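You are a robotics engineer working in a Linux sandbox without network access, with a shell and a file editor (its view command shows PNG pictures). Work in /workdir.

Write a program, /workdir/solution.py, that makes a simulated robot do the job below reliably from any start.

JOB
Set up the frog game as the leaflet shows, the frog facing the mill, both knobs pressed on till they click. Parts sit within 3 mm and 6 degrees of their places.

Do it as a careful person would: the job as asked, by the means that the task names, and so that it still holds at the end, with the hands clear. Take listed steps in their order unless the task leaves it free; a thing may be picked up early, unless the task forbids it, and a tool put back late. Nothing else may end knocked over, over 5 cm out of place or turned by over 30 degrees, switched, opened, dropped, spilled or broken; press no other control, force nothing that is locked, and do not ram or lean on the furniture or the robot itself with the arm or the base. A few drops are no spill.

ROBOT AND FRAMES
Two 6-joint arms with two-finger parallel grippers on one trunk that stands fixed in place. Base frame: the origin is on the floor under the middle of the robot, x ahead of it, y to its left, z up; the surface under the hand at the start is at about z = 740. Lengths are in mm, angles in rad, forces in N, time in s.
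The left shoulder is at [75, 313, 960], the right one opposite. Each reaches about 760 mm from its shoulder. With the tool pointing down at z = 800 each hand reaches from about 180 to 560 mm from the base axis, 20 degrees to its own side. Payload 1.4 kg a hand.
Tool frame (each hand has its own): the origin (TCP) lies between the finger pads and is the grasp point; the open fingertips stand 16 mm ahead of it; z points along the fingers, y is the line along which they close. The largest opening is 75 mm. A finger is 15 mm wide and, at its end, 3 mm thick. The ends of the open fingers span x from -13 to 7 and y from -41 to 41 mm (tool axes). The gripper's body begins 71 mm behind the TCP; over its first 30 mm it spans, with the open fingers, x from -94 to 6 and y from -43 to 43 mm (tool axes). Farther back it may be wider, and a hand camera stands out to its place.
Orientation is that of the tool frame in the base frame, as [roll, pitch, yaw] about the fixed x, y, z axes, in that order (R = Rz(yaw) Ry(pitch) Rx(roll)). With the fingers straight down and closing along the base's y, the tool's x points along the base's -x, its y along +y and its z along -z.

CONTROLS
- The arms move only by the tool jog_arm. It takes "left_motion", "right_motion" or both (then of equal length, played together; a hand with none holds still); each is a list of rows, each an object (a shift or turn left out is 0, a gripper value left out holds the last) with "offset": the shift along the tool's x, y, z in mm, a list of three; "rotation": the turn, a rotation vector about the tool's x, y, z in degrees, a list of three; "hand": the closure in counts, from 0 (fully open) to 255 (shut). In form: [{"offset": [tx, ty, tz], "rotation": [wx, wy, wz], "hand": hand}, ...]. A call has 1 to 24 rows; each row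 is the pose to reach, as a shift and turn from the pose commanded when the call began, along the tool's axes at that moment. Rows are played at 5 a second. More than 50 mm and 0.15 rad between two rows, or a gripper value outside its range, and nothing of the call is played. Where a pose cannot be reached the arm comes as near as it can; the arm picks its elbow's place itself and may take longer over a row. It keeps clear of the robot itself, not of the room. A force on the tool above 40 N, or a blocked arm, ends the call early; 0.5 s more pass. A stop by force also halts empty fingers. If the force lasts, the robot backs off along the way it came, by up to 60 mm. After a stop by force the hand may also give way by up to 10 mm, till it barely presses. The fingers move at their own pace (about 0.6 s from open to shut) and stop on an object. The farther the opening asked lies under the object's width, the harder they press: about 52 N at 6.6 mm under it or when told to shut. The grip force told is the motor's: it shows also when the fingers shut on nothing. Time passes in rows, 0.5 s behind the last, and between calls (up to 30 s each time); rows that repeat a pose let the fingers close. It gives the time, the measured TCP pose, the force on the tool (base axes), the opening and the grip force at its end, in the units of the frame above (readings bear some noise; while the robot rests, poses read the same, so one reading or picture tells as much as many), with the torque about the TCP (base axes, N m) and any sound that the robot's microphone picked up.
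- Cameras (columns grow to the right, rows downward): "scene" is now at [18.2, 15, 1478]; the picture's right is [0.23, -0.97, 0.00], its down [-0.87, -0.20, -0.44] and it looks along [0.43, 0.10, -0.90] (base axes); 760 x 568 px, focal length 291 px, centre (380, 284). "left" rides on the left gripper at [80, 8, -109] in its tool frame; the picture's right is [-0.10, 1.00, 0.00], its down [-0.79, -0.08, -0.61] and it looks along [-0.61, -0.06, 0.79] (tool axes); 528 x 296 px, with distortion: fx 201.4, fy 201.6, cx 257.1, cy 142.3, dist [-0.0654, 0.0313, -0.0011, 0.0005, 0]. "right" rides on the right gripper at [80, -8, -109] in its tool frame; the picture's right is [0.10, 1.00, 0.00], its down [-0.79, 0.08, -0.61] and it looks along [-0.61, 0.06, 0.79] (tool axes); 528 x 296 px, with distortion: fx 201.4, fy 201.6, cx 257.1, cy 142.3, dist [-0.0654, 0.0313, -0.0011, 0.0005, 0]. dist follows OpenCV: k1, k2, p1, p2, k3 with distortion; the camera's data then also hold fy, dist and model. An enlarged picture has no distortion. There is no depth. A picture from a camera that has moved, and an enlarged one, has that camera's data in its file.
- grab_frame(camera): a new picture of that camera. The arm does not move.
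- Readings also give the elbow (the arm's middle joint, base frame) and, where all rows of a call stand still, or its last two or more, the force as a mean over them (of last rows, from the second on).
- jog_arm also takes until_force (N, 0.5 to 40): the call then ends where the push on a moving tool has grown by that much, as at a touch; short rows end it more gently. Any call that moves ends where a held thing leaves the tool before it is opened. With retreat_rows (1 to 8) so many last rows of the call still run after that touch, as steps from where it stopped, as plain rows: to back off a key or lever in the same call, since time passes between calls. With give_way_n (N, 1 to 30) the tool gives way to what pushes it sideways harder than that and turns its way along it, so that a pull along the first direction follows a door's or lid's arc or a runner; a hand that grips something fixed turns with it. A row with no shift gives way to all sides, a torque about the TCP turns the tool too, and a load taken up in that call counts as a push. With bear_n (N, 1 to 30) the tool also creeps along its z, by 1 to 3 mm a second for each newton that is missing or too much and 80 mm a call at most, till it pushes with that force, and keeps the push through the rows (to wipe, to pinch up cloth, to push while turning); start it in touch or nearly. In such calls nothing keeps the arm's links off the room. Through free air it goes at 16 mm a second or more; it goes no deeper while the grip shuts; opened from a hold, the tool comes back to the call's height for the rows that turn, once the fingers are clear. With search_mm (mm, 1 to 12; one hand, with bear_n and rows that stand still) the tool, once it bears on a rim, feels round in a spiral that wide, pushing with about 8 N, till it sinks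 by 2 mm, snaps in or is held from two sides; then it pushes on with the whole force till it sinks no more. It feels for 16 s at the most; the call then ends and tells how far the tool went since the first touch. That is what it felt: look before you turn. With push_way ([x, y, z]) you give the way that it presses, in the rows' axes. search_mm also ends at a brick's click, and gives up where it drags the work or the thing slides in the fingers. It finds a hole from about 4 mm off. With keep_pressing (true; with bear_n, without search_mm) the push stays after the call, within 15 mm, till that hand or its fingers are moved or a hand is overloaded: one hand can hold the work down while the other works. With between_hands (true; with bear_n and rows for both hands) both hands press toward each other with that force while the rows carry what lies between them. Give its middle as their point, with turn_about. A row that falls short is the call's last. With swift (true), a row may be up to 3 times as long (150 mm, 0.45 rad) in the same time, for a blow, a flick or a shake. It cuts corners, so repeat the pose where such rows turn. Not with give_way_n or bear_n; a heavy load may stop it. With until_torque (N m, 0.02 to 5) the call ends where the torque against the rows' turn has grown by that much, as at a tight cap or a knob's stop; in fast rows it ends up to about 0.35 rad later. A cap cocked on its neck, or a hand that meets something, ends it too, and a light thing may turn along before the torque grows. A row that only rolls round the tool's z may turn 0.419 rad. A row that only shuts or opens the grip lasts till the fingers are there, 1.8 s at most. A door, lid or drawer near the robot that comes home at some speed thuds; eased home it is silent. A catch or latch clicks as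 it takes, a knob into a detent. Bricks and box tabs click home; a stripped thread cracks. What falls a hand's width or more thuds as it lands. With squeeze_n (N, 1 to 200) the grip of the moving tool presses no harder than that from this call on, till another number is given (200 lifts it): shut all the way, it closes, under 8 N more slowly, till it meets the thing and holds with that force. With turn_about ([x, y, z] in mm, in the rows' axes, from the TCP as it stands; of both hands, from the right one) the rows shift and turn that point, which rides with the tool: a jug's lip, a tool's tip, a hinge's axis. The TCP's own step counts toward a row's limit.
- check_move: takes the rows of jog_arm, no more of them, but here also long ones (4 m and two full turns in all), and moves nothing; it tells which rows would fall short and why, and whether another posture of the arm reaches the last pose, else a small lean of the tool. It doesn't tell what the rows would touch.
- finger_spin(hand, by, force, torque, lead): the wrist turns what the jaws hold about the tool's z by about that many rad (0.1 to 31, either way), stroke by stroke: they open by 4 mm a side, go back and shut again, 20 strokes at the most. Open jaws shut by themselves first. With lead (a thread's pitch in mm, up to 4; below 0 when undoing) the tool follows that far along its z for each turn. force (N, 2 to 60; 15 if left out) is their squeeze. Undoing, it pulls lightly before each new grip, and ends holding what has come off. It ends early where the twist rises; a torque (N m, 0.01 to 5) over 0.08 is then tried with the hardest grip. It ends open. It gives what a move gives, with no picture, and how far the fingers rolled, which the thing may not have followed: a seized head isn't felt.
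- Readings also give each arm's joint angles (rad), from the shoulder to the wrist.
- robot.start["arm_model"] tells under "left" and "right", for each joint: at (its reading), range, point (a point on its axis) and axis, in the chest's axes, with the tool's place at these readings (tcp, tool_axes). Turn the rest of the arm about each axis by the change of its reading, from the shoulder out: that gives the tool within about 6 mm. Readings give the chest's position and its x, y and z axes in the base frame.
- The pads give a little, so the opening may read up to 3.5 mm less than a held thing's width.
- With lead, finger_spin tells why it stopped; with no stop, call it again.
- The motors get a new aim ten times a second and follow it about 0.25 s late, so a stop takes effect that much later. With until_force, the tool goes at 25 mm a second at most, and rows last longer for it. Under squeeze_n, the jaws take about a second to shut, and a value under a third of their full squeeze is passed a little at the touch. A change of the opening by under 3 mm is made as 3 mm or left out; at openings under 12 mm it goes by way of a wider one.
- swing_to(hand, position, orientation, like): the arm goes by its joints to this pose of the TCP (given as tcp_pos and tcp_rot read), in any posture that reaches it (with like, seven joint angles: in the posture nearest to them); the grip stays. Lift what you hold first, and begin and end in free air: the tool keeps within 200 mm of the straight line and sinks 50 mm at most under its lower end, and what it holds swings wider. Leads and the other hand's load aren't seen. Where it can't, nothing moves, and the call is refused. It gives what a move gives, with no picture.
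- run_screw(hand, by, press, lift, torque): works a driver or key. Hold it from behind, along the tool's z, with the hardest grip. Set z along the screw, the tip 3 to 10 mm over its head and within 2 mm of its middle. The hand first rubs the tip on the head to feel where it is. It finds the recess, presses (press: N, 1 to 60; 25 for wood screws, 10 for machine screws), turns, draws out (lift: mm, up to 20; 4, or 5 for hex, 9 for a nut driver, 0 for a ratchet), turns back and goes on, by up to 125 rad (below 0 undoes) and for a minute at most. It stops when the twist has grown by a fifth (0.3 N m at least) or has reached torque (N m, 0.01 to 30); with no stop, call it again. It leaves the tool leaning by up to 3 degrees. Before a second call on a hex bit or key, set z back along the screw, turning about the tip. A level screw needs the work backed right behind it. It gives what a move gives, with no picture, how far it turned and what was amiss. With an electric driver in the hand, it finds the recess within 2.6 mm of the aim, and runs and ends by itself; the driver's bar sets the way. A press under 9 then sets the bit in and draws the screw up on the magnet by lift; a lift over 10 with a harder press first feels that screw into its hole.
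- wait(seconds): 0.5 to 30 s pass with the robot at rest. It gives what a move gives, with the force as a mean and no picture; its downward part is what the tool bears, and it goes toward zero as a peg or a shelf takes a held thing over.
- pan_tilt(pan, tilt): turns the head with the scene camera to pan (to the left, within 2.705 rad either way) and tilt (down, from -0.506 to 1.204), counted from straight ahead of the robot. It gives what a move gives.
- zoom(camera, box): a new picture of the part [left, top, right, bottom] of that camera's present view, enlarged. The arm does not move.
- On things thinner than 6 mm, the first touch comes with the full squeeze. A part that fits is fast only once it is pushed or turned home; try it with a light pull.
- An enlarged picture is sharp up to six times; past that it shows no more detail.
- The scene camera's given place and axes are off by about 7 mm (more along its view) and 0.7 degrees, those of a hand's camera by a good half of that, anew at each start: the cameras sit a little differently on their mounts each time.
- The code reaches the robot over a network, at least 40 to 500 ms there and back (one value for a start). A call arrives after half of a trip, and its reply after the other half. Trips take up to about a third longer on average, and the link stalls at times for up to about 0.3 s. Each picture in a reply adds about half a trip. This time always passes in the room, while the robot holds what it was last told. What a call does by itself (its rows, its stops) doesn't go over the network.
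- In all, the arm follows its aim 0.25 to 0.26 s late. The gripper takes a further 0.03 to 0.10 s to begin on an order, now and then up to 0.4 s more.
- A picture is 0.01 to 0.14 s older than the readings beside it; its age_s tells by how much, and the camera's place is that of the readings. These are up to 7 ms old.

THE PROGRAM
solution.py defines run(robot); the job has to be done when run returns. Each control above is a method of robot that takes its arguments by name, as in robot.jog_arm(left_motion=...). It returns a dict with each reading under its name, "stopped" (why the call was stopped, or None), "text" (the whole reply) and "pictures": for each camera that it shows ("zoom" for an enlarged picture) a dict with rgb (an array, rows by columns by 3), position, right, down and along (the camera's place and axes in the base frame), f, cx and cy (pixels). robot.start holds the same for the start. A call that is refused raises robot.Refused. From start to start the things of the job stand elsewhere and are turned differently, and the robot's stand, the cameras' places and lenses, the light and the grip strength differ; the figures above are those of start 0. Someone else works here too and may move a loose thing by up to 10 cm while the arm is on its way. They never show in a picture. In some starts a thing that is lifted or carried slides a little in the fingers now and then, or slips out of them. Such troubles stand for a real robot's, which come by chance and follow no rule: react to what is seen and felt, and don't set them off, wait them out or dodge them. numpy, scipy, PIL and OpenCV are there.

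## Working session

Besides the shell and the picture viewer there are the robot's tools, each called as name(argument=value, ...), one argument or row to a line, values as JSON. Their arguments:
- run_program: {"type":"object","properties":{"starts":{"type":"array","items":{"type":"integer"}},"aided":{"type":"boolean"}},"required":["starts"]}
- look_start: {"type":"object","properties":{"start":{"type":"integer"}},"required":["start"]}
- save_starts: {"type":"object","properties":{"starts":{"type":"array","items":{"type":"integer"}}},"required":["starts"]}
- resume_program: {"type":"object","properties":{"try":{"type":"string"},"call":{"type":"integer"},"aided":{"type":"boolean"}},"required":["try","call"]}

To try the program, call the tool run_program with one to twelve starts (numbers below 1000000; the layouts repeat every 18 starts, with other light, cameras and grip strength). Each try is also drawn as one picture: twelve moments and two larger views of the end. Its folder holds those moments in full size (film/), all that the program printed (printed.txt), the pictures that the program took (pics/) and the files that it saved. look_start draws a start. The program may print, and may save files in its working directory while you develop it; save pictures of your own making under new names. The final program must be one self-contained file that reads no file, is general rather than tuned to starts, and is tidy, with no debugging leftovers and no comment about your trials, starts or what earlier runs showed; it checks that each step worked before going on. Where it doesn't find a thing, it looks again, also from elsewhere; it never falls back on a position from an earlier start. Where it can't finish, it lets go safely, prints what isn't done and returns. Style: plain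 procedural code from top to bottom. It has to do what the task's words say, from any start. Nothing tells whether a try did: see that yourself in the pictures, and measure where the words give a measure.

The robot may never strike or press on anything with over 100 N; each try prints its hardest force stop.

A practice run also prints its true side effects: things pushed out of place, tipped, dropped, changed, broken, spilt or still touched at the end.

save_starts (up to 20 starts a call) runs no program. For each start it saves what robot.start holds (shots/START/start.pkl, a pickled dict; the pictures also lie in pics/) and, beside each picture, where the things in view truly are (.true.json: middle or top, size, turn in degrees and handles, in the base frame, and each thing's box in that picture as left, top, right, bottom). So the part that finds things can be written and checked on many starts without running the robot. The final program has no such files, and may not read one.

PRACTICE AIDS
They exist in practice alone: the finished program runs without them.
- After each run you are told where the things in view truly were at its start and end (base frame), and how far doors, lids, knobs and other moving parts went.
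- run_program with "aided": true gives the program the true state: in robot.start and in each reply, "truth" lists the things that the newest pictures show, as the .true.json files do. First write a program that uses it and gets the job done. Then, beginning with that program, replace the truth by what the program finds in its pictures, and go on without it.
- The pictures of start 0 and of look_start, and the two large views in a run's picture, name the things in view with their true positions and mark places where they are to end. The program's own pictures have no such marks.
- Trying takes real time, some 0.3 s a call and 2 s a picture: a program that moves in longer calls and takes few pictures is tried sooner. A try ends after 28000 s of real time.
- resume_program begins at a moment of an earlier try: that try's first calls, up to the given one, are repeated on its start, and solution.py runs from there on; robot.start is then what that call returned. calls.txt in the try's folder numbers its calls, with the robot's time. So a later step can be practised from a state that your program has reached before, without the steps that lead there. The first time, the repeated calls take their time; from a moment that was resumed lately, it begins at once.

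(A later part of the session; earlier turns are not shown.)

```bash
cd /workdir && cat src/f_see.py
```

```text
# ---------------------------------------------------------------- seeing

AREA = box((180, 830), (-670, 670), (TABLE, TABLE + 60))
SHARPEST_ZOOM = 6.0
PARTS = []


def bodies_of(part, frame=None):
    return [(shape, part["pose"] if frame is None else frame) for shape in part["kind"]["shapes"]]


def corners_of(part):
    return apply(part["pose"], part["kind"]["hull"]["corners"])


def known_parts(but=None):
    return [part for part in PARTS if part is not but and part["pose"] is not None]


def furniture():
    return [(shape, WORLD[name]) for name, shape in (("board", BOARD), ("rack", RACK)) if name in WORLD]


def arm_bodies(hand, joints, opening):
    tool = tool_at(hand, joints)
    return fingers_at(tool, opening) + [(HAND_BODY, tool), (HAND_CAMERAS[hand], tool)] + links_at(hand, joints + ARMS[hand]["errors"][:6])


def is_landmark(part):
    return part["place"] is not None and part["name"] in ("mill", "tall post", "short post")


def landmarks():
    """The board and those parts on it whose edges help to tell where a camera is."""
    return [(BOARD, WORLD["board"])] + [body for part in PARTS if is_landmark(part) for body in bodies_of(part)]


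def in_the_way(view, but=None):
    """All known bodies that may hide a part from this view; without a part, those that may hide the landmarks."""
    bodies = [body for part in known_parts(but) if but is not None or not is_landmark(part) for body in bodies_of(part)]
    bodies += furniture()[1 if but is None else 0:] + [ROBOT_PLATE]
    bodies += [body for hand, arm in ARMS.items() for body in arm_bodies(hand, arm["joints"], arm["opening"])]
    return [body for body in bodies if body[0] is not HAND_CAMERAS.get(view["camera"])]


def enlarged(camera, whole, points, margin):
    """An enlarged view of the points and a margin (mm) around them, or of all that the camera sees; whole is its plain view."""
    size = whole["size"]
    middle, half = size / 2, size / 2
    if points is not None:
        pixels, depths = project(whole, points)
        middle = (pixels.max(axis=0) + pixels.min(axis=0)) / 2
        needed = np.ptp(pixels, axis=0) / 2 + margin * whole["f"] / max(depths.mean(), 50)
        half = size * np.clip((needed / size).max(), 0.5 / SHARPEST_ZOOM, 0.5)
        middle = np.clip(middle, half, size - half)
    reply = WORLD["robot"].zoom(camera=camera, box=[int(round(edge)) for edge in np.r_[middle - half, middle + half]])
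    return dict(view_of(reply["pictures"]["zoom"], WORLD["gains"][camera]), camera=camera)


def scene_view(points, margin=20):
    view = enlarged("scene", WORLD["overview"], AREA if points is None else points, margin)
    view["pose"] = WORLD["scene error"] @ view["pose"]
    return view


def camera_at(hand, joints, errors, torques):
    """The tool's pose as its camera would have it, if that sat on its mount as told."""
    return erring_tool(hand, joints, errors, torques) @ motion(errors[16:], LENS)


def hand_camera(hand):
    arm = ARMS[hand]
    return camera_at(hand, arm["joints"], arm["errors"], gravity_torques(hand, arm["joints"])) @ arm["mount"]["pose"]


def hand_view(hand, points=None, margin=18):
    arm = ARMS[hand]
    view = enlarged(hand, dict(arm["mount"], pose=hand_camera(hand)), points, margin)
    note_joints(hand, view["pose"] @ inverse(arm["mount"]["pose"]))
    view["pose"] = hand_camera(hand)
    return view


def watchers_views(points, margin=18):
    return [hand_view(hand, points, margin) for hand, arm in ARMS.items() if arm["watching"]]


def grey_gains(view):
    """The gains that make the table look grey in this view."""
    spots = box(np.linspace(200, 720, 27), np.linspace(-640, 640, 65), [TABLE])
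    colours = sample(view["rgb"], project(view, spots[in_picture(view, spots)])[0])
    if len(colours) < 50:
        return np.ones(3)
    grey = np.median(colours, axis=0)
    return grey.mean() / grey


def set_errors(hand, errors):
    ARMS[hand].update({"errors": errors, "from foot": inverse(motion(errors[10:16], shoulder(hand)))})


def sight_board(hand):
    """Learns the arm's errors from its camera's view of the board; returns whether the board was made out."""
    arm, view = ARMS[hand], hand_view(hand)
    joints, errors = arm["joints"], arm["errors"]
    torques = gravity_torques(hand, joints)
    expected = camera_at(hand, joints, errors, torques)
    rates = np.column_stack([twist_between(expected, camera_at(hand, joints, errors + step, torques)) * 100
                             for step in np.diag(ERROR_SIZE / 100)])
    unexplained = spread_of(0.5, 0.12) ** 2
    doubt = rates @ (arm["doubt"] / np.outer(ERROR_SIZE, ERROR_SIZE)) @ rates.T + unexplained
    spread = np.linalg.cholesky(doubt) * (1.3 if len(arm["sightings"]) < 2 else 2.5)
    twist, scatter, share, _ = fit(view, landmarks(), in_the_way(view), spread, expected[:3, 3])
    shift = motion(twist, expected[:3, 3])
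    keep_picture("sight", view, [(s, shift @ f) for s, f in landmarks()], in_the_way(view))
    log("sight", hand, share, twist_between(expected, inverse(shift) @ expected) * [1, 1, 1, 57, 57, 57], np.sqrt(np.diag(scatter)[:3]))
    if share < 0.5:
        return False
    arm["sightings"].append((joints, torques, inverse(shift) @ expected, scatter, rates))
    # The newest sighting counts most, so that the errors are right where the arm now is.
    weights = [np.linalg.inv(seen[3] + unexplained * (0.1 if seen is arm["sightings"][-1] else 1)) for seen in arm["sightings"]]
    knowledge = np.eye(len(errors)) + sum(seen[4].T @ weight @ seen[4] for seen, weight in zip(arm["sightings"], weights))
    for _ in range(3):
        pull = sum(seen[4].T @ weight @ twist_between(camera_at(hand, seen[0], errors, seen[1]), seen[2])
                   for seen, weight in zip(arm["sightings"], weights))
        errors = errors + ERROR_SIZE * np.linalg.solve(knowledge, pull - (errors - ERROR_MEAN) / ERROR_SIZE)
    arm["doubt"] = np.linalg.inv(knowledge) * np.outer(ERROR_SIZE, ERROR_SIZE)
    set_errors(hand, errors)
    return True


def evidence(view, colour):
    """Per pixel, how much it speaks for a yet unknown thing of this colour."""
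    value = likeness(view, colour) - 0.4
    bodies = in_the_way(view, {})
    value = np.where(silhouette(view, bodies) > 0, np.maximum(value, -0.04), value)
    alike = silhouette(view, [body for body in bodies if body[0]["colour"] == colour or (colour == "brown" and body[0] is RACK)])
    if colour == "brown":
        top = {"pieces": [BOARD["corners"][BOARD["corners"][:, 2] == 0]]}
        alike |= silhouette(view, [(BOARD, WORLD["board"])]) - silhouette(view, [(top, WORLD["board"])]) == 1
        alike |= silhouette(view, [(BOARD["holes"], WORLD["board"])])
    if "leaflet" in WORLD:
        alike |= silhouette(view, [({"pieces": [WORLD["leaflet"]["corners"] * (1, 1, 0)]}, pose(TABLE * Z))])
    return np.where(cv2.dilate(alike, np.ones((3, 3), np.uint8)) > 0, -0.04, value).astype(np.float32)


def level_under(point):
    if "board" in WORLD and (np.abs(apply(inverse(WORLD["board"]), point)[:2]) < BOARD_HALF).all():
        return WORLD["board"][2, 3]
    return TABLE


def guesses(view, values, shapes, poses, most=7):
    """Where the shapes, in one of these poses on a level, best cover the evidence for their colours: (score, pose), the best first."""
    pixels = np.dstack(np.meshgrid(*map(np.arange, view["size"])))
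    spots, ground = on_level(view, pixels, AREA[:, 2].mean()), on_level(view, pixels, TABLE)
    near = ((spots > AREA.min(axis=0) - 20) & (spots < AREA.max(axis=0) + 20)).all(axis=2) & (np.abs(ground[..., 1]) < 700)
    values = np.where(near[..., None], np.dstack(values), np.minimum(np.dstack(values), 0))
    _, _, blobs, middles = cv2.connectedComponentsWithStats(cv2.dilate((values[..., 0] > 0.1).astype(np.uint8), np.ones((3, 3), np.uint8)))
    # Of two like things in line, the nearer is wholly seen, so evidence just before a guess counts against it.
    values, middle, found = np.dstack([values, -np.maximum(values[..., 0], 0)]), shapes[0]["middle"], []
    for index in [k for k in np.argsort(-blobs[:, 4]) if k and blobs[k, 4] > 40][:most]:
        for stance in poses:
            height = apply(stance, middle)[2]
            spot = on_level(view, middles[index], level_under(on_level(view, middles[index], TABLE + height)) + height)
            frame = shifted(stance, spot - apply(stance, middle))
            step = np.round(project(view, spot + 10 * unit((view["pose"][:3, 3] - spot) * (1, 1, 0)))[0] - middles[index]).astype(int)
            layers, corner = painted(view, shapes, frame, np.abs(step).max() + 1)
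            layers = np.dstack([layers, np.roll(layers[..., 0], step[::-1], (0, 1)) * (1 - layers.sum(axis=2))])
            size = np.array(layers.shape[1::-1])
            window = np.maximum(blobs[index, 2:4], size) + size // 2 + 4
            start = blobs[index, :2] + (blobs[index, 2:4] - window) // 2
            columns, rows = (np.clip(np.arange(a, a + n), 0, last - 1) for a, n, last in zip(start, window, view["size"]))
            _, score, _, best = cv2.minMaxLoc(cv2.matchTemplate(values[rows][:, columns], layers, cv2.TM_CCORR))
            frame = shifted(frame, on_level(view, middles[index] + start + best - corner, spot[2]) - spot)
            if (np.abs(apply(frame, middle)) < AREA.max(axis=0) - (20, 10, -100)).all():
                found.append((score, frame))
    return sorted(found, key=lambda guess: -guess[0])


def guesses_for(view, parts, manner, most=7, dismissed=False):
    """Guesses at where in the view one of these parts may be in this manner: (score, pose, part), the best first."""
    found = []
    for part in parts:
        shapes = part["kind"]["shapes"]
        values = [np.where(dismissed, np.float32(-0.04), evidence(view, shape["colour"])) for shape in shapes]
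        found += [guess + (part,) for guess in guesses(view, values, shapes, stances(part["name"], manner), most) if guess[0] > 8]
    return sorted(found, key=lambda guess: -guess[0])


def cover(view, part, frame):
    """The share of the part's visible skin that shows its colour, and the share that is visible."""
    shape, eye = part["kind"]["shapes"][0], view["pose"][:3, 3]
    points, normals = apply(frame, shape["skin"][:, :3]), shape["skin"][:, 3:] @ frame[:3, :3].T
    points = points[(np.sum(normals * unit(eye - points), axis=1) > 0.35) & ~hidden(points, eye, bodies_of(part, frame))]
    seen = points[in_picture(view, points) & ~hidden(points, eye, in_the_way(view, part), shrink=-1.5)]
    if len(seen) < 5:
        return 0.0, 0.0
    like = cv2.dilate(likeness(view, shape["colour"]), np.ones((3, 3), np.uint8))
    return float(np.mean(sample(like, project(view, seen)[0]) > 0.3)), len(seen) / len(points)


def fit_in_turn(part, frame, views, spread, pivot):
    """Lets each view in turn add what it shows of the part's pose; a view says little about distance and tilt."""
    doubt, shares, counts = spread @ spread.T, [], []
    vague = 0.005 + 0.5 / part["kind"]["hull"]["radius"]
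    for view in views:
        ray, aside = pivot - view["pose"][:3, 3], 0.5 * (len(views) > 1)
        error = spread_of((aside, aside, vague * np.linalg.norm(ray)), (50 * vague, 50 * vague, 0.4 * aside), rotation_onto(Z, ray))
        both = doubt + error @ error.T
        twist, scatter, share, count = fit(view, bodies_of(part, frame), in_the_way(view, part), np.linalg.cholesky(both), pivot)
        coloured, visible = cover(view, part, motion(twist, pivot) @ frame)
        shares.append(share * (min(1.0, coloured / 0.6) if visible else 0.7))
        counts.append(min(count, 150) + 1e-6)
        gain = doubt @ np.linalg.inv(both) * (shares[-1] > 0.3)
        twist, doubt = gain @ twist, doubt - gain @ (both - scatter) @ gain.T
        frame, pivot = motion(twist, pivot) @ frame, pivot + twist[:3]
    DEV["shares"] = {view["camera"][0]: (round(s, 2), int(c)) for view, s, c in zip(views, shares, counts)}
    return frame, np.average(shares, weights=counts)


def fit_part(part, frame, views, spreads, pivot=None):
    """The part's pose in the views and how well it fits there, from 0 to 1; it may be off this frame by ever wider spreads."""
    given = pivot
    pivot = apply(frame, part["kind"]["hull"]["middle"]) if pivot is None else pivot
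    best = (frame, -1.0)
    for wider, spread in enumerate(spreads):
        for order in (1, -1)[:len(views)]:
            if best[1] < 0.85 - 0.08 * wider:
                seen, share = fit_in_turn(part, frame, views[::order], spread, pivot)
                if share - 0.04 * wider > best[1]: kept = (wider, DEV["shares"])
                best = max(best, (seen, share - 0.04 * wider), key=lambda result: result[1])
    record(part, frame, views, spreads, given, best, kept)
    return best


def missing_parts():
    return [part for part in PARTS if part["pose"] is None]


def open_places():
    return [(name, place) for name, kind in KINDS.items() for place in kind["places"] if not any(part["place"] is place for part in PARTS)]


def find_parts(view):
    """Looks in a wide view for the parts whose places are unknown, upright ones first, and checks each find in an enlarged view."""
    for manner in ("upright", "lying"):
        for colour in ("green", "red", "blue", "yellow", "brown"):
            dismissed = np.zeros(view["size"][::-1], bool)
            for _ in range(8):
                lost = list({part["name"]: part for part in missing_parts() if part["kind"]["colour"] == colour}.values())
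                found = guesses_for(view, lost, manner, 7, dismissed)
                if not found:
                    break
                _, frame, part = found[0]
                corners = apply(frame, part["kind"]["hull"]["corners"])
                close = scene_view(corners, 30) if view["camera"] == "scene" else hand_view(view["camera"], corners, 30)
                if not note_best(fits_of([close], found, manner) if manner == "upright" else recognise([close], lost), [close]):
                    dismissed |= silhouette(view, bodies_of(part, frame)) > 0
            if "rack" not in WORLD and colour == "green":
                place_rack()


def propped(part, frame, eye):
    """A pose shifted along the line of sight to where the part, coming from the eye, would end if it sank no deeper into anything."""
    points, ray = apply(frame, part["kind"]["points"]), unit(apply(frame, part["kind"]["hull"]["middle"]) - eye)
    bodies = [body for other in known_parts(part) for body in bodies_of(other)] + furniture()
    lowest = (TABLE - points[:, 2].min()) / min(ray[2], -0.1)
    shifts = (shift for shift in np.arange(lowest, lowest - 130, -3) if clearance(points + shift * ray, bodies, 0, 0) > -2.5)
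    return shifted(frame, next(shifts, 0) * ray)


def fits_of(views, found, manner):
    """Fits the best few unlike guesses near the first view's middle to the views; each result is (merit, share, pose, part)."""
    eye, sight = views[0]["pose"][:3, 3], unit(on_level(views[0], views[0]["size"] / 2, TABLE) - views[0]["pose"][:3, 3])
    rise, tilt, most, liking = {"upright": (0.5, 0.4, 3, 0.1), "lying": (0.7, 3, 6, 0.06), "leaning": (3, 9, 10, 0)}[manner]
    tried, fits = [], []
    for score, frame, part in found:
        kind = part["kind"]
        near = np.linalg.norm(np.cross(apply(frame, kind["hull"]["middle"]) - eye, sight)) < 25 + kind["hull"]["radius"] / 2
        new = all(other is not part or np.linalg.norm(turn_vector(inverse(before) @ frame @ twin)) > 0.35
                  for other, before in tried for twin in kind["twins"])
        if near and new and score > 0.45 * found[0][0] and sum(other is part for other, _ in tried) < most:
            tried.append((part, frame))
            spreads = [spread_of((shift, shift, rise), (tilt, tilt, 9)) for shift in (3.5, 9)]
            if manner == "leaning":
                frame, spreads = propped(part, frame, eye), [spread_of((4, 4, 10), tilt, pose(rotation=rotation_onto(Z, sight)))]
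            frame, share = fit_part(part, frame, views, spreads)
            # A short post also fits a tall one whose foot is hidden, but not the other way round.
            fits.append((share + liking + 0.06 * (part["name"] == "tall post"), share, frame, part))
    return fits


def recognise(views, parts):
    """Fits these parts to what is in the middle of the first view in ever less likely manners, till one fits well."""
    small, fits = shrunk(views[0], 170), []
    for manner in ("upright", "lying", "leaning"):
        if all(share < 0.82 for _, share, _, _ in fits):
            fits += fits_of(views, guesses_for(small, parts, manner, 2), manner)
    return fits


def note_best(fits, views):
    """Notes the pose that fits and explains the first view best, if it is good enough; returns whether it is."""
    if not fits:
        return False
    value = evidence(views[0], fits[0][3]["kind"]["colour"])
    gains = np.array([np.sum(np.maximum(value, 0) * silhouette(views[0], bodies_of(part, frame))) for _, _, frame, part in fits])
    merits = [fit[0] for fit in fits] + 0.4 * gains / (gains.max() + 1)
    _, share, frame, part = fits[merits.argmax()]
    log("confirm", views[0]["camera"], len(views), part["name"], share, frame[:3, 3], "up", frame[2, :3] * 10, "rivals", [(fits[k][3]["name"][:5], fits[k][2][2, :3] * 10, fits[k][1], merits[k] - merits.max()) for k in np.argsort(-merits)[1:3]], truth_of(part, frame))
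    if share > 0.55:
        if part["name"] == "back panel" and apply(inverse(frame), views[0]["pose"][:3, 3])[0] > 0:
            frame = frame @ HALF_TURN
        part.update(pose=frame, unsure=len(views) < 2 and (frame[2, 2] < 0.999 or share < 0.74 and part["name"] != "wheel"))
    return share > 0.55


def place_rack():
    panels = [part["pose"] for part in known_parts() if "panel" in part["name"]]
    if len(panels) == 3:
        middle = np.mean([frame[:3, 3] for frame in panels], axis=0)
        WORLD["rack"] = pose((middle[0], middle[1], TABLE), rot_z(heading(panels[-1])))


def find_board(view):
    """Fits the board, free in all directions, to enlarged views; returns its pose as the scene camera has it, or None."""
    turned = [pose(BOARD_HEIGHT * Z, rot_z(angle)) for angle in np.radians(np.arange(-30, 31, 6))]
    for _, frame in guesses(view, [likeness(view, "pale") - 0.4], [BOARD], turned)[:25:4]:
        close = scene_view(apply(frame, BOARD["corners"]), 30)
        for spread in (spread_of((8, 8, 7), (0.7, 0.7, 3)), spread_of((2, 2, 6), 0.6)):
            twist, _, share, _ = fit(close, [(BOARD, frame)], in_the_way(close), spread, frame[:3, 3])
            frame = motion(twist, frame[:3, 3]) @ frame
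        log("board", frame[:3, 3], np.degrees(turn_vector(frame)), share)
        if share > 0.6:
            return frame
    return None


def find_leaflet():
    """Notes the room that the leaflet may take up: all above the large white patch behind the board."""
    view = WORLD["overview"]
    spots = box(WORLD["board"][0, 3] + np.arange(155, 355, 4), np.arange(-520, 520, 4), [TABLE]).reshape(50, -1, 3)
    level = sample(view["rgb"], project(view, spots)[0]).min(axis=2)
    white = (level > 1.17 * np.median(level)).astype(np.uint8)
    _, labels, blobs, _ = cv2.connectedComponentsWithStats(cv2.morphologyEx(white, cv2.MORPH_CLOSE, np.ones((3, 3), np.uint8)))
    if len(blobs) > 1 and blobs[1:, 4].max() > 500:
        outline = spots[labels == 1 + blobs[1:, 4].argmax()][:, :2]
        WORLD["leaflet"] = solid([prism(outline[ConvexHull(outline).vertices], 2, (TABLE, TABLE + 330))], 60)
        log("leaflet", WORLD["leaflet"]["corners"].min(0), WORLD["leaflet"]["corners"].max(0))


def move_board(frame):
    for part in PARTS:
        if part["place"] is not None:
            part["pose"] = frame @ inverse(WORLD["board"]) @ part["pose"]
    WORLD["board"] = frame


def follow_board(spread=1.5):
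    """Notes where the board now lies."""
    frame = WORLD["board"]
    view = scene_view(apply(frame, BOARD["corners"]), 20 + 2 * spread)
    twist, _, share, _ = fit(view, [(BOARD, frame)], in_the_way(view) + landmarks()[1:],
                             spread_of((spread, spread, 0.02), (0.005, 0.005, spread / 3)), frame[:3, 3])
    log("follow board", frame[:3, 3] + twist[:3], np.degrees(heading(frame) + twist[5]), share)
    if share > 0.6:
        move_board(pose(frame[:3, 3] + twist[:3] * (1, 1, 0), rot_z(heading(frame) + twist[5])))
    elif spread < 50:
        follow_board(3.5 * spread)
    else:
        raise Setback("the board was lost from sight")


def look_over():
    """Brings all poses up to date; a part that is not where it was is looked for anew."""
    follow_board()
    view = scene_view(None)
    for part in known_parts():
        coloured, visible = cover(view, part, part["pose"])
        if visible > 0.3 and coloured < (0.7 if part["place"] is None else 0.4) and not look_closer(part):
            log("lost", part["name"], coloured, visible)
            part.update(pose=None, place=None)
    for part in missing_parts():
        for name, place in open_places():
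            if name == part["name"] and part["pose"] is None and cover(view, part, WORLD["board"] @ place)[0] > 0.5:
                part.update(pose=WORLD["board"] @ place, unsure=True)
                look_closer(part)
                part.update(pose=None if part["unsure"] else part["pose"], unsure=part["place"] is None)
    find_parts(view)


def sits_at(part, frame, place):
    misses = [twist_between(WORLD["board"] @ place @ twin, frame) for twin in part["kind"]["twins"]]
    return any(np.linalg.norm(miss[:3] * (1, 1, 0.7)) < 3 and (np.linalg.norm(miss[3:]) < 0.09 or part["name"] == "wheel") for miss in misses)


def mistaken(part, views, share):
    """Whether a loose post fits the views clearly better as one of the other length; if so, it is noted as that."""
    was, name = {key: part[key] for key in ("name", "kind")}, {"tall post": "short post", "short post": "tall post"}.get(part["name"])
    rivals = [other for other in PARTS if other["name"] == name and other["place"] is None]
    if not rivals or share > 0.87:
        return False
    part.update(name=name, kind=KINDS[name])
    lengthwise = 1 if part["pose"][2, 2] > 0.7 else 25
    frame, other_share = fit_part(part, part["pose"], views, [spread_of((3, 3, lengthwise), (1, 1, 4), part["pose"])])
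    if other_share < max(share + 0.06, 0.6):
        part.update(was)
        return False
    log("MISTAKEN", was["name"], share, other_share)
    part.update(pose=frame, place=None, chosen=False, unsure=True, tried=[])
    for rival in rivals:
        rival["pose"] = None
    rivals[0].update(was, chosen=False, tried=[])
    return True


def right_end_up(frame, views):
    """A lying short post's pose, turned so that its top is the end where the grooves' mouths are wider."""
    face = max(KINDS["short post"]["twins"], key=lambda twin: (frame @ twin)[2, 0])
    points = apply(frame @ face, box([12], (4.2, -4.2, 8, -8), (0.7, 5, SHORT - 5, SHORT - 0.7)))
    wider = 0.0
    for view in views:
        shade = np.log(sample(view["rgb"], project(view, points)[0]).sum(axis=1) + 0.05).reshape(2, 2, 4).mean(axis=1)
        wider += (shade[1] - shade[0]) @ (-1, 1, -1, 1)
        log("mouths", view["camera"], (shade[1] - shade[0]) * 100)
    return frame if wider > 0 else frame @ pose(SHORT * Z, rot_x(np.pi))


def look_closer(part):
    """Measures a resting part's pose in enlarged views, and notes whether it sits in a place; returns whether it is still there."""
    views = watchers_views(corners_of(part)) + [scene_view(corners_of(part), 25)]
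    sizes = ((2.5, 0.4, 0.4), (8, 0.4, 0.4)) if len(views) == 1 else ((2, 1.5, 1.5), (5, 6, 7))
    spin = 20 if part["name"] == "wheel" and part["place"] is not None else 0
    frame, share = fit_part(part, part["pose"], views, [spread_of((shift, shift, rise), (tilt, tilt + spin, max(3, tilt)))
                                                        for shift, rise, tilt in sizes])
    if mistaken(part, views, share):
        raise Setback("a post was taken for one of the other length")
    if share < 0.45:
        return part["clicked"] or cover(views[-1], part, part["pose"])[1] < 0.4
    if part["name"] == "short post" and abs(frame[2, 2]) < 0.5 and len(views) > 1:
        frame = right_end_up(frame, views)
    free = [place for place in part["kind"]["places"] if not any(other["place"] is place for other in PARTS if other is not part)]
    place = next((place for place in free if sits_at(part, frame, place)), None)
    if part["name"] == "knob":
        place = part["place"]
    part.update(pose=frame if place is None else WORLD["board"] @ place, place=place, unsure=False)
    return True
```

```bash
cd /workdir && cat src/g_plan.py
```

```text
# ---------------------------------------------------------------- planning

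DICE = np.random.default_rng(0)
UNSEEN = (solid([box((200, 900), (-600, 600), (TABLE, TABLE + 115))], 60), np.eye(4))
# How far a way rises after its start and before its goal, and how far it is drawn in there.
DETOURS = [(0, 0, 0), (50, 0, 0), (0, 50, 0), (50, 50, 0), (110, 0, 0), (0, 110, 0), (110, 110, 0), (60, 60, 90), (180, 180, 0),
           (130, 130, 160), (260, 260, 60)]


def obstacles(but=None):
    bodies = [(part["kind"]["hull"], part["pose"]) for part in known_parts(but)] + furniture() + [ROBOT_PLATE]
    if "board" in WORLD:
        unseen = {part["name"] for part in missing_parts()} - {but and but["name"]}
        bodies += [(KINDS[name]["hull"], WORLD["board"] @ place) for name, place in open_places() if name in unseen]
    if "leaflet" in WORLD:
        bodies.append((WORLD["leaflet"], np.eye(4)))
    return bodies if "board" in WORLD else bodies + [UNSEEN]


def clearance(points, bodies, enough=25.0, floor=TABLE):
    """About how far the points stay from the bodies and the table; more than enough is not told."""
    low, high = points.min(axis=0), points.max(axis=0)
    least = min(enough, low[2] - floor)
    for shape, frame in bodies:
        middle, half = apply(frame, shape["middle"]), np.abs(frame[:3, :3]) @ shape["half"] + max(least, 0)
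        if (middle - half < high).all() and (middle + half > low).all():
            near = points[(np.abs(points - middle) < half).all(axis=1)]
            if len(near):
                least = min(least, -depth_in(shape, apply(inverse(frame), near)).max())
    return least


def raised(hand, joints, rise, inward):
    """The joint readings with the tool this much higher and, if it is far out, drawn in."""
    tool = arm_chain(hand, joints)[1]
    out = (tool[:3, 3] - shoulder(hand)) * (1, 1, 0)
    joints = joints_for(hand, shifted(tool, rise * Z - np.clip(np.linalg.norm(out) - 400, 0, inward) * unit(out)))[0]
    return np.clip(joints, JOINT_LOW + [0.05, 0.05, 0.55, 0.05, 0.05, 0.05], JOINT_HIGH - 0.05)


def route(hand, goal, opening):
    """Joint readings along a free way to the goal, for the arm and what it holds; None if there is no such way."""
    arm, other = ARMS[hand], ARMS[OTHER[hand]]
    points = hand_points(hand, opening)
    if arm["part"]:
        points = np.vstack([points, apply(arm["hold"], arm["part"]["kind"]["points"])])
    bodies = obstacles(arm["part"]) + arm_bodies(OTHER[hand], other["joints"], other["opening"])
    beside = spine(OTHER[hand], other["joints"])

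    def room_at(joints):
        tool = tool_at(hand, joints)
        return tool[:3, 3], min(clearance(apply(tool, points), bodies), elbow_room(spine(hand, joints), beside))

    start, best = arm["joints"], (-0.7, None)
    ends = [room_at(start), room_at(goal)]
    for up, down, inward in DETOURS if ends[1][1] > -1 else []:
        way = [raised(hand, start, up, inward)] * (up > 0) + [raised(hand, goal, down, inward)] * (down > 0) + [goal]
        worst = 0.0
        for a, b in zip([start] + way, way):
            for joints in np.linspace(a, b, 2 + int(np.abs(b - a) @ [30, 25, 20, 12, 10, 7]))[1:]:
                if worst > best[0]:
                    position, room = room_at(joints)
                    wanted = min(25, *(there + 0.15 * np.linalg.norm(position - end) - 2 for end, there in ends))
                    worst = min(worst, (room - wanted) / max(wanted, 1.5))
        best = max(best, (worst, way), key=lambda option: option[0])
        if worst == 0:
            break
    return best[1]


def travel(hand, tool, opening=None):
    arm = ARMS[hand]
    if opening is not None and abs(opening - arm["opening"]) > 3:
        set_fingers(hand, opening)
    way = route(hand, joints_at(hand, tool), arm["opening"])
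    if not way and ARMS[OTHER[hand]]["watching"] and not arm["watching"]:
        park(OTHER[hand])
        way = route(hand, joints_at(hand, tool), arm["opening"])
    if not way:
        raise Setback("the %s arm has no free way" % hand)
    arm.update(sag=np.zeros(6), watching=False)
    play({hand: paced(hand, way, 30 if arm["part"] else 40)})
    miss = np.linalg.norm(tool_at(hand)[:3, 3] - tool[:3, 3])
    if miss > 9: log("travel miss", hand, tool_at(hand)[:3, 3] - tool[:3, 3], tool[:3, 3])
    if miss > 25:
        hold_still(hand)
        raise Setback("the %s arm fell short" % hand)


def park(hand):
    tool = upright_tool((250, 520 * SIDES[hand], 985), 0.3 * SIDES[hand], 0.1)
    if np.linalg.norm(tool_at(hand)[:3, 3] - tool[:3, 3]) > 40:
        travel(hand, tool)


def insight(view, part, frame, others):
    """How closely a camera would fix the part's pose: the inverse of its twist's covariance."""
    others = [body for body in others if body[0] is not HAND_CAMERAS.get(view["camera"])]
    points, normals, _ = seen_edges(view, bodies_of(part, frame), 0, others, 120)
    rates = np.einsum("pk,pkj->pj", normals, pixel_rates(view, points, frame[:3, 3]))
    return rates.T @ rates / 4


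def view_from(hand, tool):
    return dict(ARMS[hand]["mount"], pose=tool @ ARMS[hand]["mount"]["pose"], camera=hand)


def lookouts(hand, spot):
    """The tool poses within the arm's reach from which its camera looks at a spot past the fingers."""
    tools = []
    for bearing, slope, aside in box(*map(np.radians, (np.arange(0, 360, 20), (15, 28, 42), (-25, 0, 25)))):
        tool = upright_tool(spot, bearing + aside, 1.19 - slope)
        sight = rot_z(bearing) @ rot_y(slope) @ X
        tools += [shifted(tool, -distance * sight - tool[:3, :3] @ LENS) for distance in (240, 320, 420)]
    tools = np.array(tools)
    return tools[(reach(hand, tools)[1] > 15) & (tools[:, 0, 3] > 190)]


def watch(hand, part, scenes, postures=()):
    """Sends the hand to where its camera adds most to what is seen of the part.

    Each scene is a pose of the part, the view that there already is of it, and the other arm's joint readings then.
    The hand keeps clear of the other arm as it is now, in these scenes, and in the further postures.
    """
    other, things, hull = OTHER[hand], obstacles(part), part["kind"]["hull"]
    postures = [ARMS[other]["joints"], *postures, *(joints for _, _, joints in scenes)]
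    beside = np.vstack([spine(other, joints) for joints in postures])
    keep_off = [body for joints in postures for body in arm_bodies(other, joints, WIDEST)]
    keep_off += [(hull, part["pose"])] + [(hull, frame) for frame, _, _ in scenes]
    hiding = [things + arm_bodies(other, joints, ARMS[other]["opening"]) for _, _, joints in scenes]
    known = [np.linalg.inv(spread_of(3, 3) ** 2) + insight(view, part, frame, bodies) for (frame, view, _), bodies in zip(scenes, hiding)]
    scale = np.r_[np.ones(3), 0.5 * hull["radius"] ** 2 * np.array([1, 1, len(part["kind"]["twins"]) < 24])]
    options = []
    for tool in lookouts(hand, apply(scenes[0][0], hull["middle"])):
        joints = reach(hand, tool)[0]
        points, own = apply(tool, hand_points(hand, WIDEST)), arm_bodies(hand, joints, WIDEST)
        links = np.vstack([apply(frame, outer_points(shape)) for shape, frame in own[-2:]])
        room = min(clearance(points, things, 30) + 20, clearance(points, keep_off, 70), clearance(links, keep_off, 40) + 30,
                   elbow_room(spine(hand, joints), beside) + 5)
        if room > 42:
            doubts = [np.linalg.inv(before + insight(view_from(hand, tool), part, frame, bodies + own))
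                      for before, (frame, _, _), bodies in zip(known, scenes, hiding)]
            options.append((np.mean([np.sqrt(np.diag(doubt) @ scale) for doubt in doubts]) - room / 200, tool))
    for cost, tool in sorted(options, key=lambda option: option[0])[:4]:
        if route(hand, joints_at(hand, tool), WIDEST):
            log("watch", hand, len(options), cost, tool[:3, 3] - scenes[0][0][:3, 3], tool[:3, 2] * 10)
            travel(hand, tool, WIDEST)
            ARMS[hand]["watching"] = sight_board(hand)
            if ARMS[hand]["watching"]:
                return


def inspect(part):
    """Makes out how a part lies with a hand's camera as well as the scene camera."""
    hand = "left" if part["pose"][1, 3] > 0 else "right"
    watch(hand, part, [(part["pose"], WORLD["overview"], ARMS[OTHER[hand]]["joints"])])
    views = watchers_views(corners_of(part), 30) + [scene_view(corners_of(part), 30)]
    frame, share = fit_part(part, part["pose"], views, [spread_of(2, 1.5), spread_of(6, 6)])
    part["pose"] = None
    fits = [(share + 0.06, share, frame, part)] + (recognise(views, [part]) if share < 0.82 else [])
    if not (note_best(fits, views) and look_closer(part)):
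        part.update(pose=None, place=None)
    park(hand)


def search():
    """Looks for missing parts from elsewhere: with the hands' cameras, above all where the scene camera cannot see."""
    things = obstacles()
    spots = np.array([spot + (level_under(spot) + 12) * Z for spot in box(np.arange(170, 800, 25), np.arange(-640, 641, 25), [0])])
    worth = np.where(hidden(spots, WORLD["overview"]["pose"][:3, 3], things), 1.0, 0.04)

    def in_sight(hand, tool):
        view = view_from(hand, tool)
        seen = in_picture(view, spots, 25) & (np.linalg.norm(spots - view["pose"][:3, 3], axis=1) < 480)
        seen[seen] = ~hidden(spots[seen], view["pose"][:3, 3], things + fingers_at(tool, WIDEST) + [(HAND_BODY, tool)])
        return seen

    for hand, side in 2 * list(SIDES.items()):
        for _ in range(2):
            if missing_parts():
                tools = [upright_tool((x, side * y, z), yaw, lean) for x, y, z, yaw, lean
                         in DICE.uniform((240, 0, 900, -2.5, -0.4), (700, 560, 990, 2.5, 0.8), (400, 5))]
                tools = [tool for tool in tools if reach(hand, tool)[1] > 20 and clearance(apply(tool, hand_points(hand, WIDEST)), things, 30) > 29]
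                tool = max(tools, key=lambda tool: worth @ in_sight(hand, tool))
                worth[in_sight(hand, tool)] *= 0.1
                travel(hand, tool, WIDEST)
                sight_board(hand)
                find_parts(hand_view(hand))
        park(hand)


@functools.cache
def holds_of(name):
    """All ways to hold a part of this name: the tool's poses in its frame, the widths, and how much each is disliked."""
    kind = KINDS[name]
    holds = [(pose(point, rotation_onto(Y, line)) @ upright_tool(ORIGIN, flip, lean) @ pose(-PAD - shallow * Z), width, dislike + shallow / 6)
             for point, line, width, dislike in kind["grips"] for flip in (0, np.pi) for shallow in (0, 7)
             for lean in np.radians(np.arange(-178, 180, 6))]
    holds = [hold for hold in holds if any(clearance(apply(hold[0], hand_points("left", min(WIDEST, hold[1] + margin))),
                                                     [(kind["hull"], np.eye(4))], 4, -999) >= 1 for margin in (22, 12))]
    tools, widths, dislikes = map(np.array, zip(*holds))
    return {"tools": tools, "widths": widths, "dislikes": dislikes}


def station(part, holds, poses, rise, slack_needed, skews=(0,), room=2.5):
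    """A choice of poses at which the part may be taken or left, with a cost for each hand, hold and pose from reach alone.

    With skews (degrees) the fingers may also come askew and turn the part as they shut.
    """
    options = [(motion((0, 0, 0, 0, 0, np.radians(skew)), apply(frame, part["kind"]["hull"]["middle"])) @ frame @ twin, frame, abs(skew))
               for frame in poses for skew in skews for twin in part["kind"]["twins"]]
    frames, poses, askew = map(np.array, zip(*options))
    tools = frames[None] @ holds["tools"][:, None]
    lowest = np.array([[7, 0, 16, 1], [-3.5, 0, 16, 1], [105, 0, -119, 1], [90, 0, -104, 1], [-96, 0, -68, 1]])
    able = (tools[..., 2, 2] < -0.1) & (np.abs(tools[..., 2, 1]) < 0.6) & ((tools[..., 2, :] @ lowest.T).min(axis=-1) > TABLE + room - 1)
    lean = np.arcsin(np.clip(-tools[able][:, 2, 0], -1, 1))
    askew = askew[np.nonzero(able)[1]]
    costs = np.full((2,) + able.shape, np.inf)
    for side, hand in enumerate(SIDES):
        joints, slack = reach(hand, tools[able])
        slack = np.minimum(slack, reach(hand, pose(rise * Z) @ tools[able])[1])
        cost = (np.maximum(45 - slack, 0) / 24) ** 2 + ((lean - 0.2) / 0.6) ** 2 + (joints[:, 4] / 1.2) ** 2 + (joints[:, 5] / 2.5) ** 2
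        costs[side][able] = np.where(slack > slack_needed, cost + askew / 6 + (askew / 14) ** 2, np.inf)
    return {"part": part, "holds": holds, "poses": poses, "frames": frames, "costs": costs, "least": costs.min(axis=2),
            "bodies": obstacles(part), "exits": {}, "room": room}


def way_out(hand, place, hold, option):
    """The best way for the open hand to and from a hold at one of a station's poses: (cost, opening, that way's shift)."""
    tool, width = place["frames"][option] @ place["holds"]["tools"][hold], place["holds"]["widths"][hold]
    own = [(place["part"]["kind"]["hull"], place["poses"][option])]
    best = (np.inf, None, None)
    for margin, dislike in ((22, 0.0), (12, 0.8)):
        opening = min(WIDEST, width + margin)
        points = apply(tool, hand_points(hand, opening))
        at_hold = clearance(points, place["bodies"], 12)
        if at_hold < place["room"] or clearance(points, own, 4, 0) < 1:
            continue
        for upward, length in ((0.4, 75), (0.0, 75), (1.0, 60), (0.2, 40)):
            way, room = length * unit(upward * Z - (1 - upward) * tool[:3, 2]), at_hold
            if dislike + 15 / length + ((12 - room) / 4) ** 2 >= best[0] or reach(hand, shifted(tool, way))[1] < 4:
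                continue
            for share in (0.15, 0.35, 0.6, 1):
                if room >= place["room"]:
                    room = min(room, clearance(points + share * way, place["bodies"], 12))
                    room *= clearance(points + share * way, own, 4, 0) >= 1
            if room >= place["room"]:
                best = min(best, (dislike + 15 / length + ((12 - room) / 4) ** 2, opening, way), key=lambda option: option[0])
    return best


def checked(place, side, hold):
    """Whether the cost of the cheapest pose for this hand and hold already counts the room; if not, it does from now on."""
    option = place["costs"][side, hold].argmin()
    if (side, hold, option) in place["exits"]:
        return True
    found = place["exits"][side, hold, option] = way_out(list(SIDES)[side], place, hold, option)
    place["costs"][side, hold, option] += found[0]
    place["least"][side, hold] = place["costs"][side, hold].min()
    return False


def cheapest(places):
    """The cost, hand and hold that serve all these stations best, as far as is known."""
    totals = sum(place["least"] for place in places) + places[0]["holds"]["dislikes"]
    side, hold = np.unravel_index(totals.argmin(), totals.shape)
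    return totals[side, hold], side, hold


def best_move(places, limit=np.inf):
    """The cheapest hand and hold with room at all these stations, or None if that would cost more than the limit."""
    while True:
        cost, side, hold = cheapest(places)
        if not cost < limit:
            return None
        if all(checked(place, side, hold) for place in places):
            break
    holds, ends = places[0]["holds"], []
    for place in places:
        option = place["costs"][side, hold].argmin()
        _, opening, way = place["exits"][side, hold, option]
        ends.append({"frame": place["frames"][option], "opening": opening, "exit": way})
    return {"cost": cost, "hand": list(SIDES)[side], "hold": holds["tools"][hold], "width": holds["widths"][hold], "ends": ends}


def free_spots(part, avoid=()):
    """A few spots on the table, apart from each other, with the most room for the part and a hand."""
    bodies = obstacles(part) + list(avoid)
    ring = lathe([(part["kind"]["hull"]["half"][:2].max(), z) for z in (5, 25)] + [(1, 15)], sides=10)
    options = []
    for spot in box(np.arange(260, 621, 30), np.arange(-510, 511, 30), [TABLE]):
        distance = min(np.linalg.norm((spot - shoulder(hand))[:2]) for hand in SIDES)
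        room = clearance(ring + spot, bodies, 70, 0)
        if room > 18:
            options.append((room - abs(distance - 380) / 4 - np.linalg.norm(spot - part["pose"][:3, 3]) / 25, spot))
    spots = []
    for _, spot in sorted(options, key=lambda option: -option[0]):
        if len(spots) < 5 and all(np.linalg.norm(spot - other) > 100 for other in spots):
            spots.append(spot)
    return spots


def table_poses(kind, spots, rests):
    return [shifted(stance, spot) for spot in spots for stance in stances_of(kind, rests)]


def tipped_rests(kind):
    """The part upright, and tipped only so far that it falls back upright when let go."""
    sizes = np.ptp(kind["hull"]["corners"], axis=0)
    tips = [turn(way * axis * min(0.5, 0.4 * np.arctan(width / sizes[2]))) for axis, width in ((X, sizes[1]), (Y, sizes[0])) for way in (1, -1)]
    return kind["rests"][:1] + [grounded(kind, pose(rotation=tip)) for tip in tips]


def pick_station(part, holds):
    """The station at which a part is taken; holds like those that have let it down before cost more."""
    round_or_racked = part["name"] == "knob" or "panel" in part["name"]
    place = station(part, holds, [part["pose"]], 30, 5, (0,) if round_or_racked else np.arange(-25, 26, 5))
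    for hand, hold in part["tried"]:
        alike = np.einsum("hij,tij->ht", holds["tools"][:, :3, :3], (part["kind"]["twins"] @ hold)[:, :3, :3]).max(axis=1) > 2.85
        for key in ("costs", "least"):
            place[key][list(SIDES).index(hand), alike] += 1.5
    return place


def by_way_of(start, poses, end, limit=np.inf):
    """The first of the cheapest two moves from one station to another with a stop at one of these poses; None if none is under the limit."""
    stops, best = [station(start["part"], start["holds"], [frame], 30, 15) for frame in poses], None
    for bound, stop in sorted(((cheapest([start, s])[0] + cheapest([s, end])[0], s) for s in stops), key=lambda option: option[0]):
        first = best_move([start, stop], limit - cheapest([stop, end])[0]) if bound < limit else None
        second = first and best_move([stop, end], limit - first["cost"])
        if second:
            best, limit = first, first["cost"] + second["cost"]
    return best


def plan_move(part, target, rise):
    """The part's next move: to its target, or, where no good hold serves both ends, to a free spot on the table."""
    kind, holds = part["kind"], holds_of(part["name"])
    start, end = pick_station(part, holds), station(part, holds, [target], rise, 14)
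    direct, step = best_move([start, end]), None
    limit = direct["cost"] - 4 if direct else np.inf
    if limit > 2 and "panel" not in part["name"]:
        spots = free_spots(part)
        step = by_way_of(start, table_poses(kind, spots, kind["rests"][:1]), end, limit)
        if not step and not direct and spots:
            upright = station(part, holds, table_poses(kind, spots[:2], tipped_rests(kind)), 30, 15)
            step = best_move([start, upright]) or by_way_of(start, table_poses(kind, spots[:2], kind["rests"][1:]), upright)
    return dict(step, final=False) if step else direct and dict(direct, final=True)


def plan_aside(part, avoid=()):
    """A move of the part, lying as it does, to a free spot on the table, clear of the bodies to avoid."""
    holds, poses = holds_of(part["name"]), table_poses(part["kind"], free_spots(part, avoid), [grounded(part["kind"], part["pose"])])
    plan = poses and best_move([pick_station(part, holds), station(part, holds, poses, 30, 15)])
    return plan and dict(plan, final=False)


def touches_on(part, hand, bodies):
    """Tool poses, the most upright first, in which the shut fingers' tips rest on the part's top with room for the hand."""
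    skin = part["kind"]["shapes"][0]["skin"]
    tops = apply(part["pose"], skin[:, :3])[skin[:, 3:] @ part["pose"][2, :3] > 0.7]
    tops = tops[tops[:, 2] > tops[:, 2].max() - 4]
    tops = [tops[np.linalg.norm(tops - top, axis=1) < 14].mean(axis=0) for top in tops[::1 + len(tops) // 12]]
    middle, fingers, options = np.mean(tops, axis=0), hand_points(hand, 0), []
    bearing = np.arctan2(*(middle - shoulder(hand))[1::-1])
    for aside, lean, roll in box(np.linspace(-1, 1, 9), np.linspace(0.2, 1.3, 12), np.linspace(-1.6, 1.6, 5)):
        tool = upright_tool(ORIGIN, bearing + aside, lean) @ pose(rotation=rot_z(roll))
        tips = apply(tool, box((-3.5, 7), (-2.6, 2.6), [16]))
        tools = np.array([shifted(tool, top - tips[tips[:, 2] < tips[:, 2].min() + 0.5].mean(axis=0)) for top in tops])
        able = np.minimum(reach(hand, tools)[1], reach(hand, pose(40 * Z) @ tools)[1]) > 4
        options += [(4 * lean + abs(roll) + 2 * abs(aside) + np.linalg.norm(tool[:3, 3] - middle) / 15, tool) for tool in tools[able]]
    tools = (tool for _, tool in sorted(options, key=lambda option: option[0]))
    return list(itertools.islice((tool for tool in tools if clearance(apply(tool, fingers), bodies, 6) > 4), 60))


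def plan_draw(part):
    """How the shut fingers can press on a part and draw it to where it can be taken, or at least nearer; None if they cannot."""
    points, middle = apply(part["pose"], part["kind"]["points"]), apply(part["pose"], part["kind"]["hull"]["middle"])
    hand, bodies, ways, plans = "left" if middle[1] > 0 else "right", obstacles(part), [], []
    out, fingers, touches = (middle - shoulder(hand)) * (1, 1, 0), hand_points(hand, 0), touches_on(part, hand, bodies)
    for angle, length, _ in box(np.radians(np.arange(0, 360, 15)), (40, 70, 110, 150), [0]):
        way = length * rot_z(angle) @ unit(out)
        rooms = [clearance(points + share * way, bodies, 50, 0) for share in np.linspace(0, 1, 7)]
        if min(rooms[1:]) > min(8, rooms[0]) and 230 < (middle + way)[0] and abs((middle + way)[1]) < 580:
            ways.append((abs(np.linalg.norm(out + way) - 380) / 3 - rooms[-1] + length / 12 + DICE.uniform(0, 8), way))
    for _, way in sorted(ways, key=lambda option: option[0]):
        for touch in touches:
            tools = np.array([shifted(touch, shift) for shift in (way, way + 40 * Z, way / 3, 2 * way / 3, 40 * Z)])
            if reach(hand, tools)[1].min() > 4 and all(clearance(apply(tool, fingers), bodies, 6) > 3 for tool in tools):
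                plans.append({"hand": hand, "hold": inverse(part["pose"]) @ shifted(touch, 4 * Z), "way": way,
                              "ends": [{"frame": part["pose"], "opening": 0, "exit": 36 * Z}]})
                if best_move([station(part, holds_of(part["name"]), [shifted(part["pose"], way)], 30, 20)]):
                    return plans[-1]
                break
    return plans[0] if plans else None


def landing(hand, poses, rise, twins=True):
    """The best way to leave the held part at one of these poses, as it now sits in the hand; None if there is none."""
    arm = ARMS[hand]
    holds = {"tools": inverse(arm["hold"])[None], "widths": [arm["width"]], "dislikes": np.zeros(1)}
    place = station(arm["part"], holds, poses, rise, 4, room=0.2)
    place["costs"][list(SIDES).index(OTHER[hand])] = np.inf
    if not twins:
        place["costs"][..., 1:] = np.inf
    place["least"] = place["costs"].min(axis=2)
    best = best_move([place])
    return best and best["ends"][0]
```

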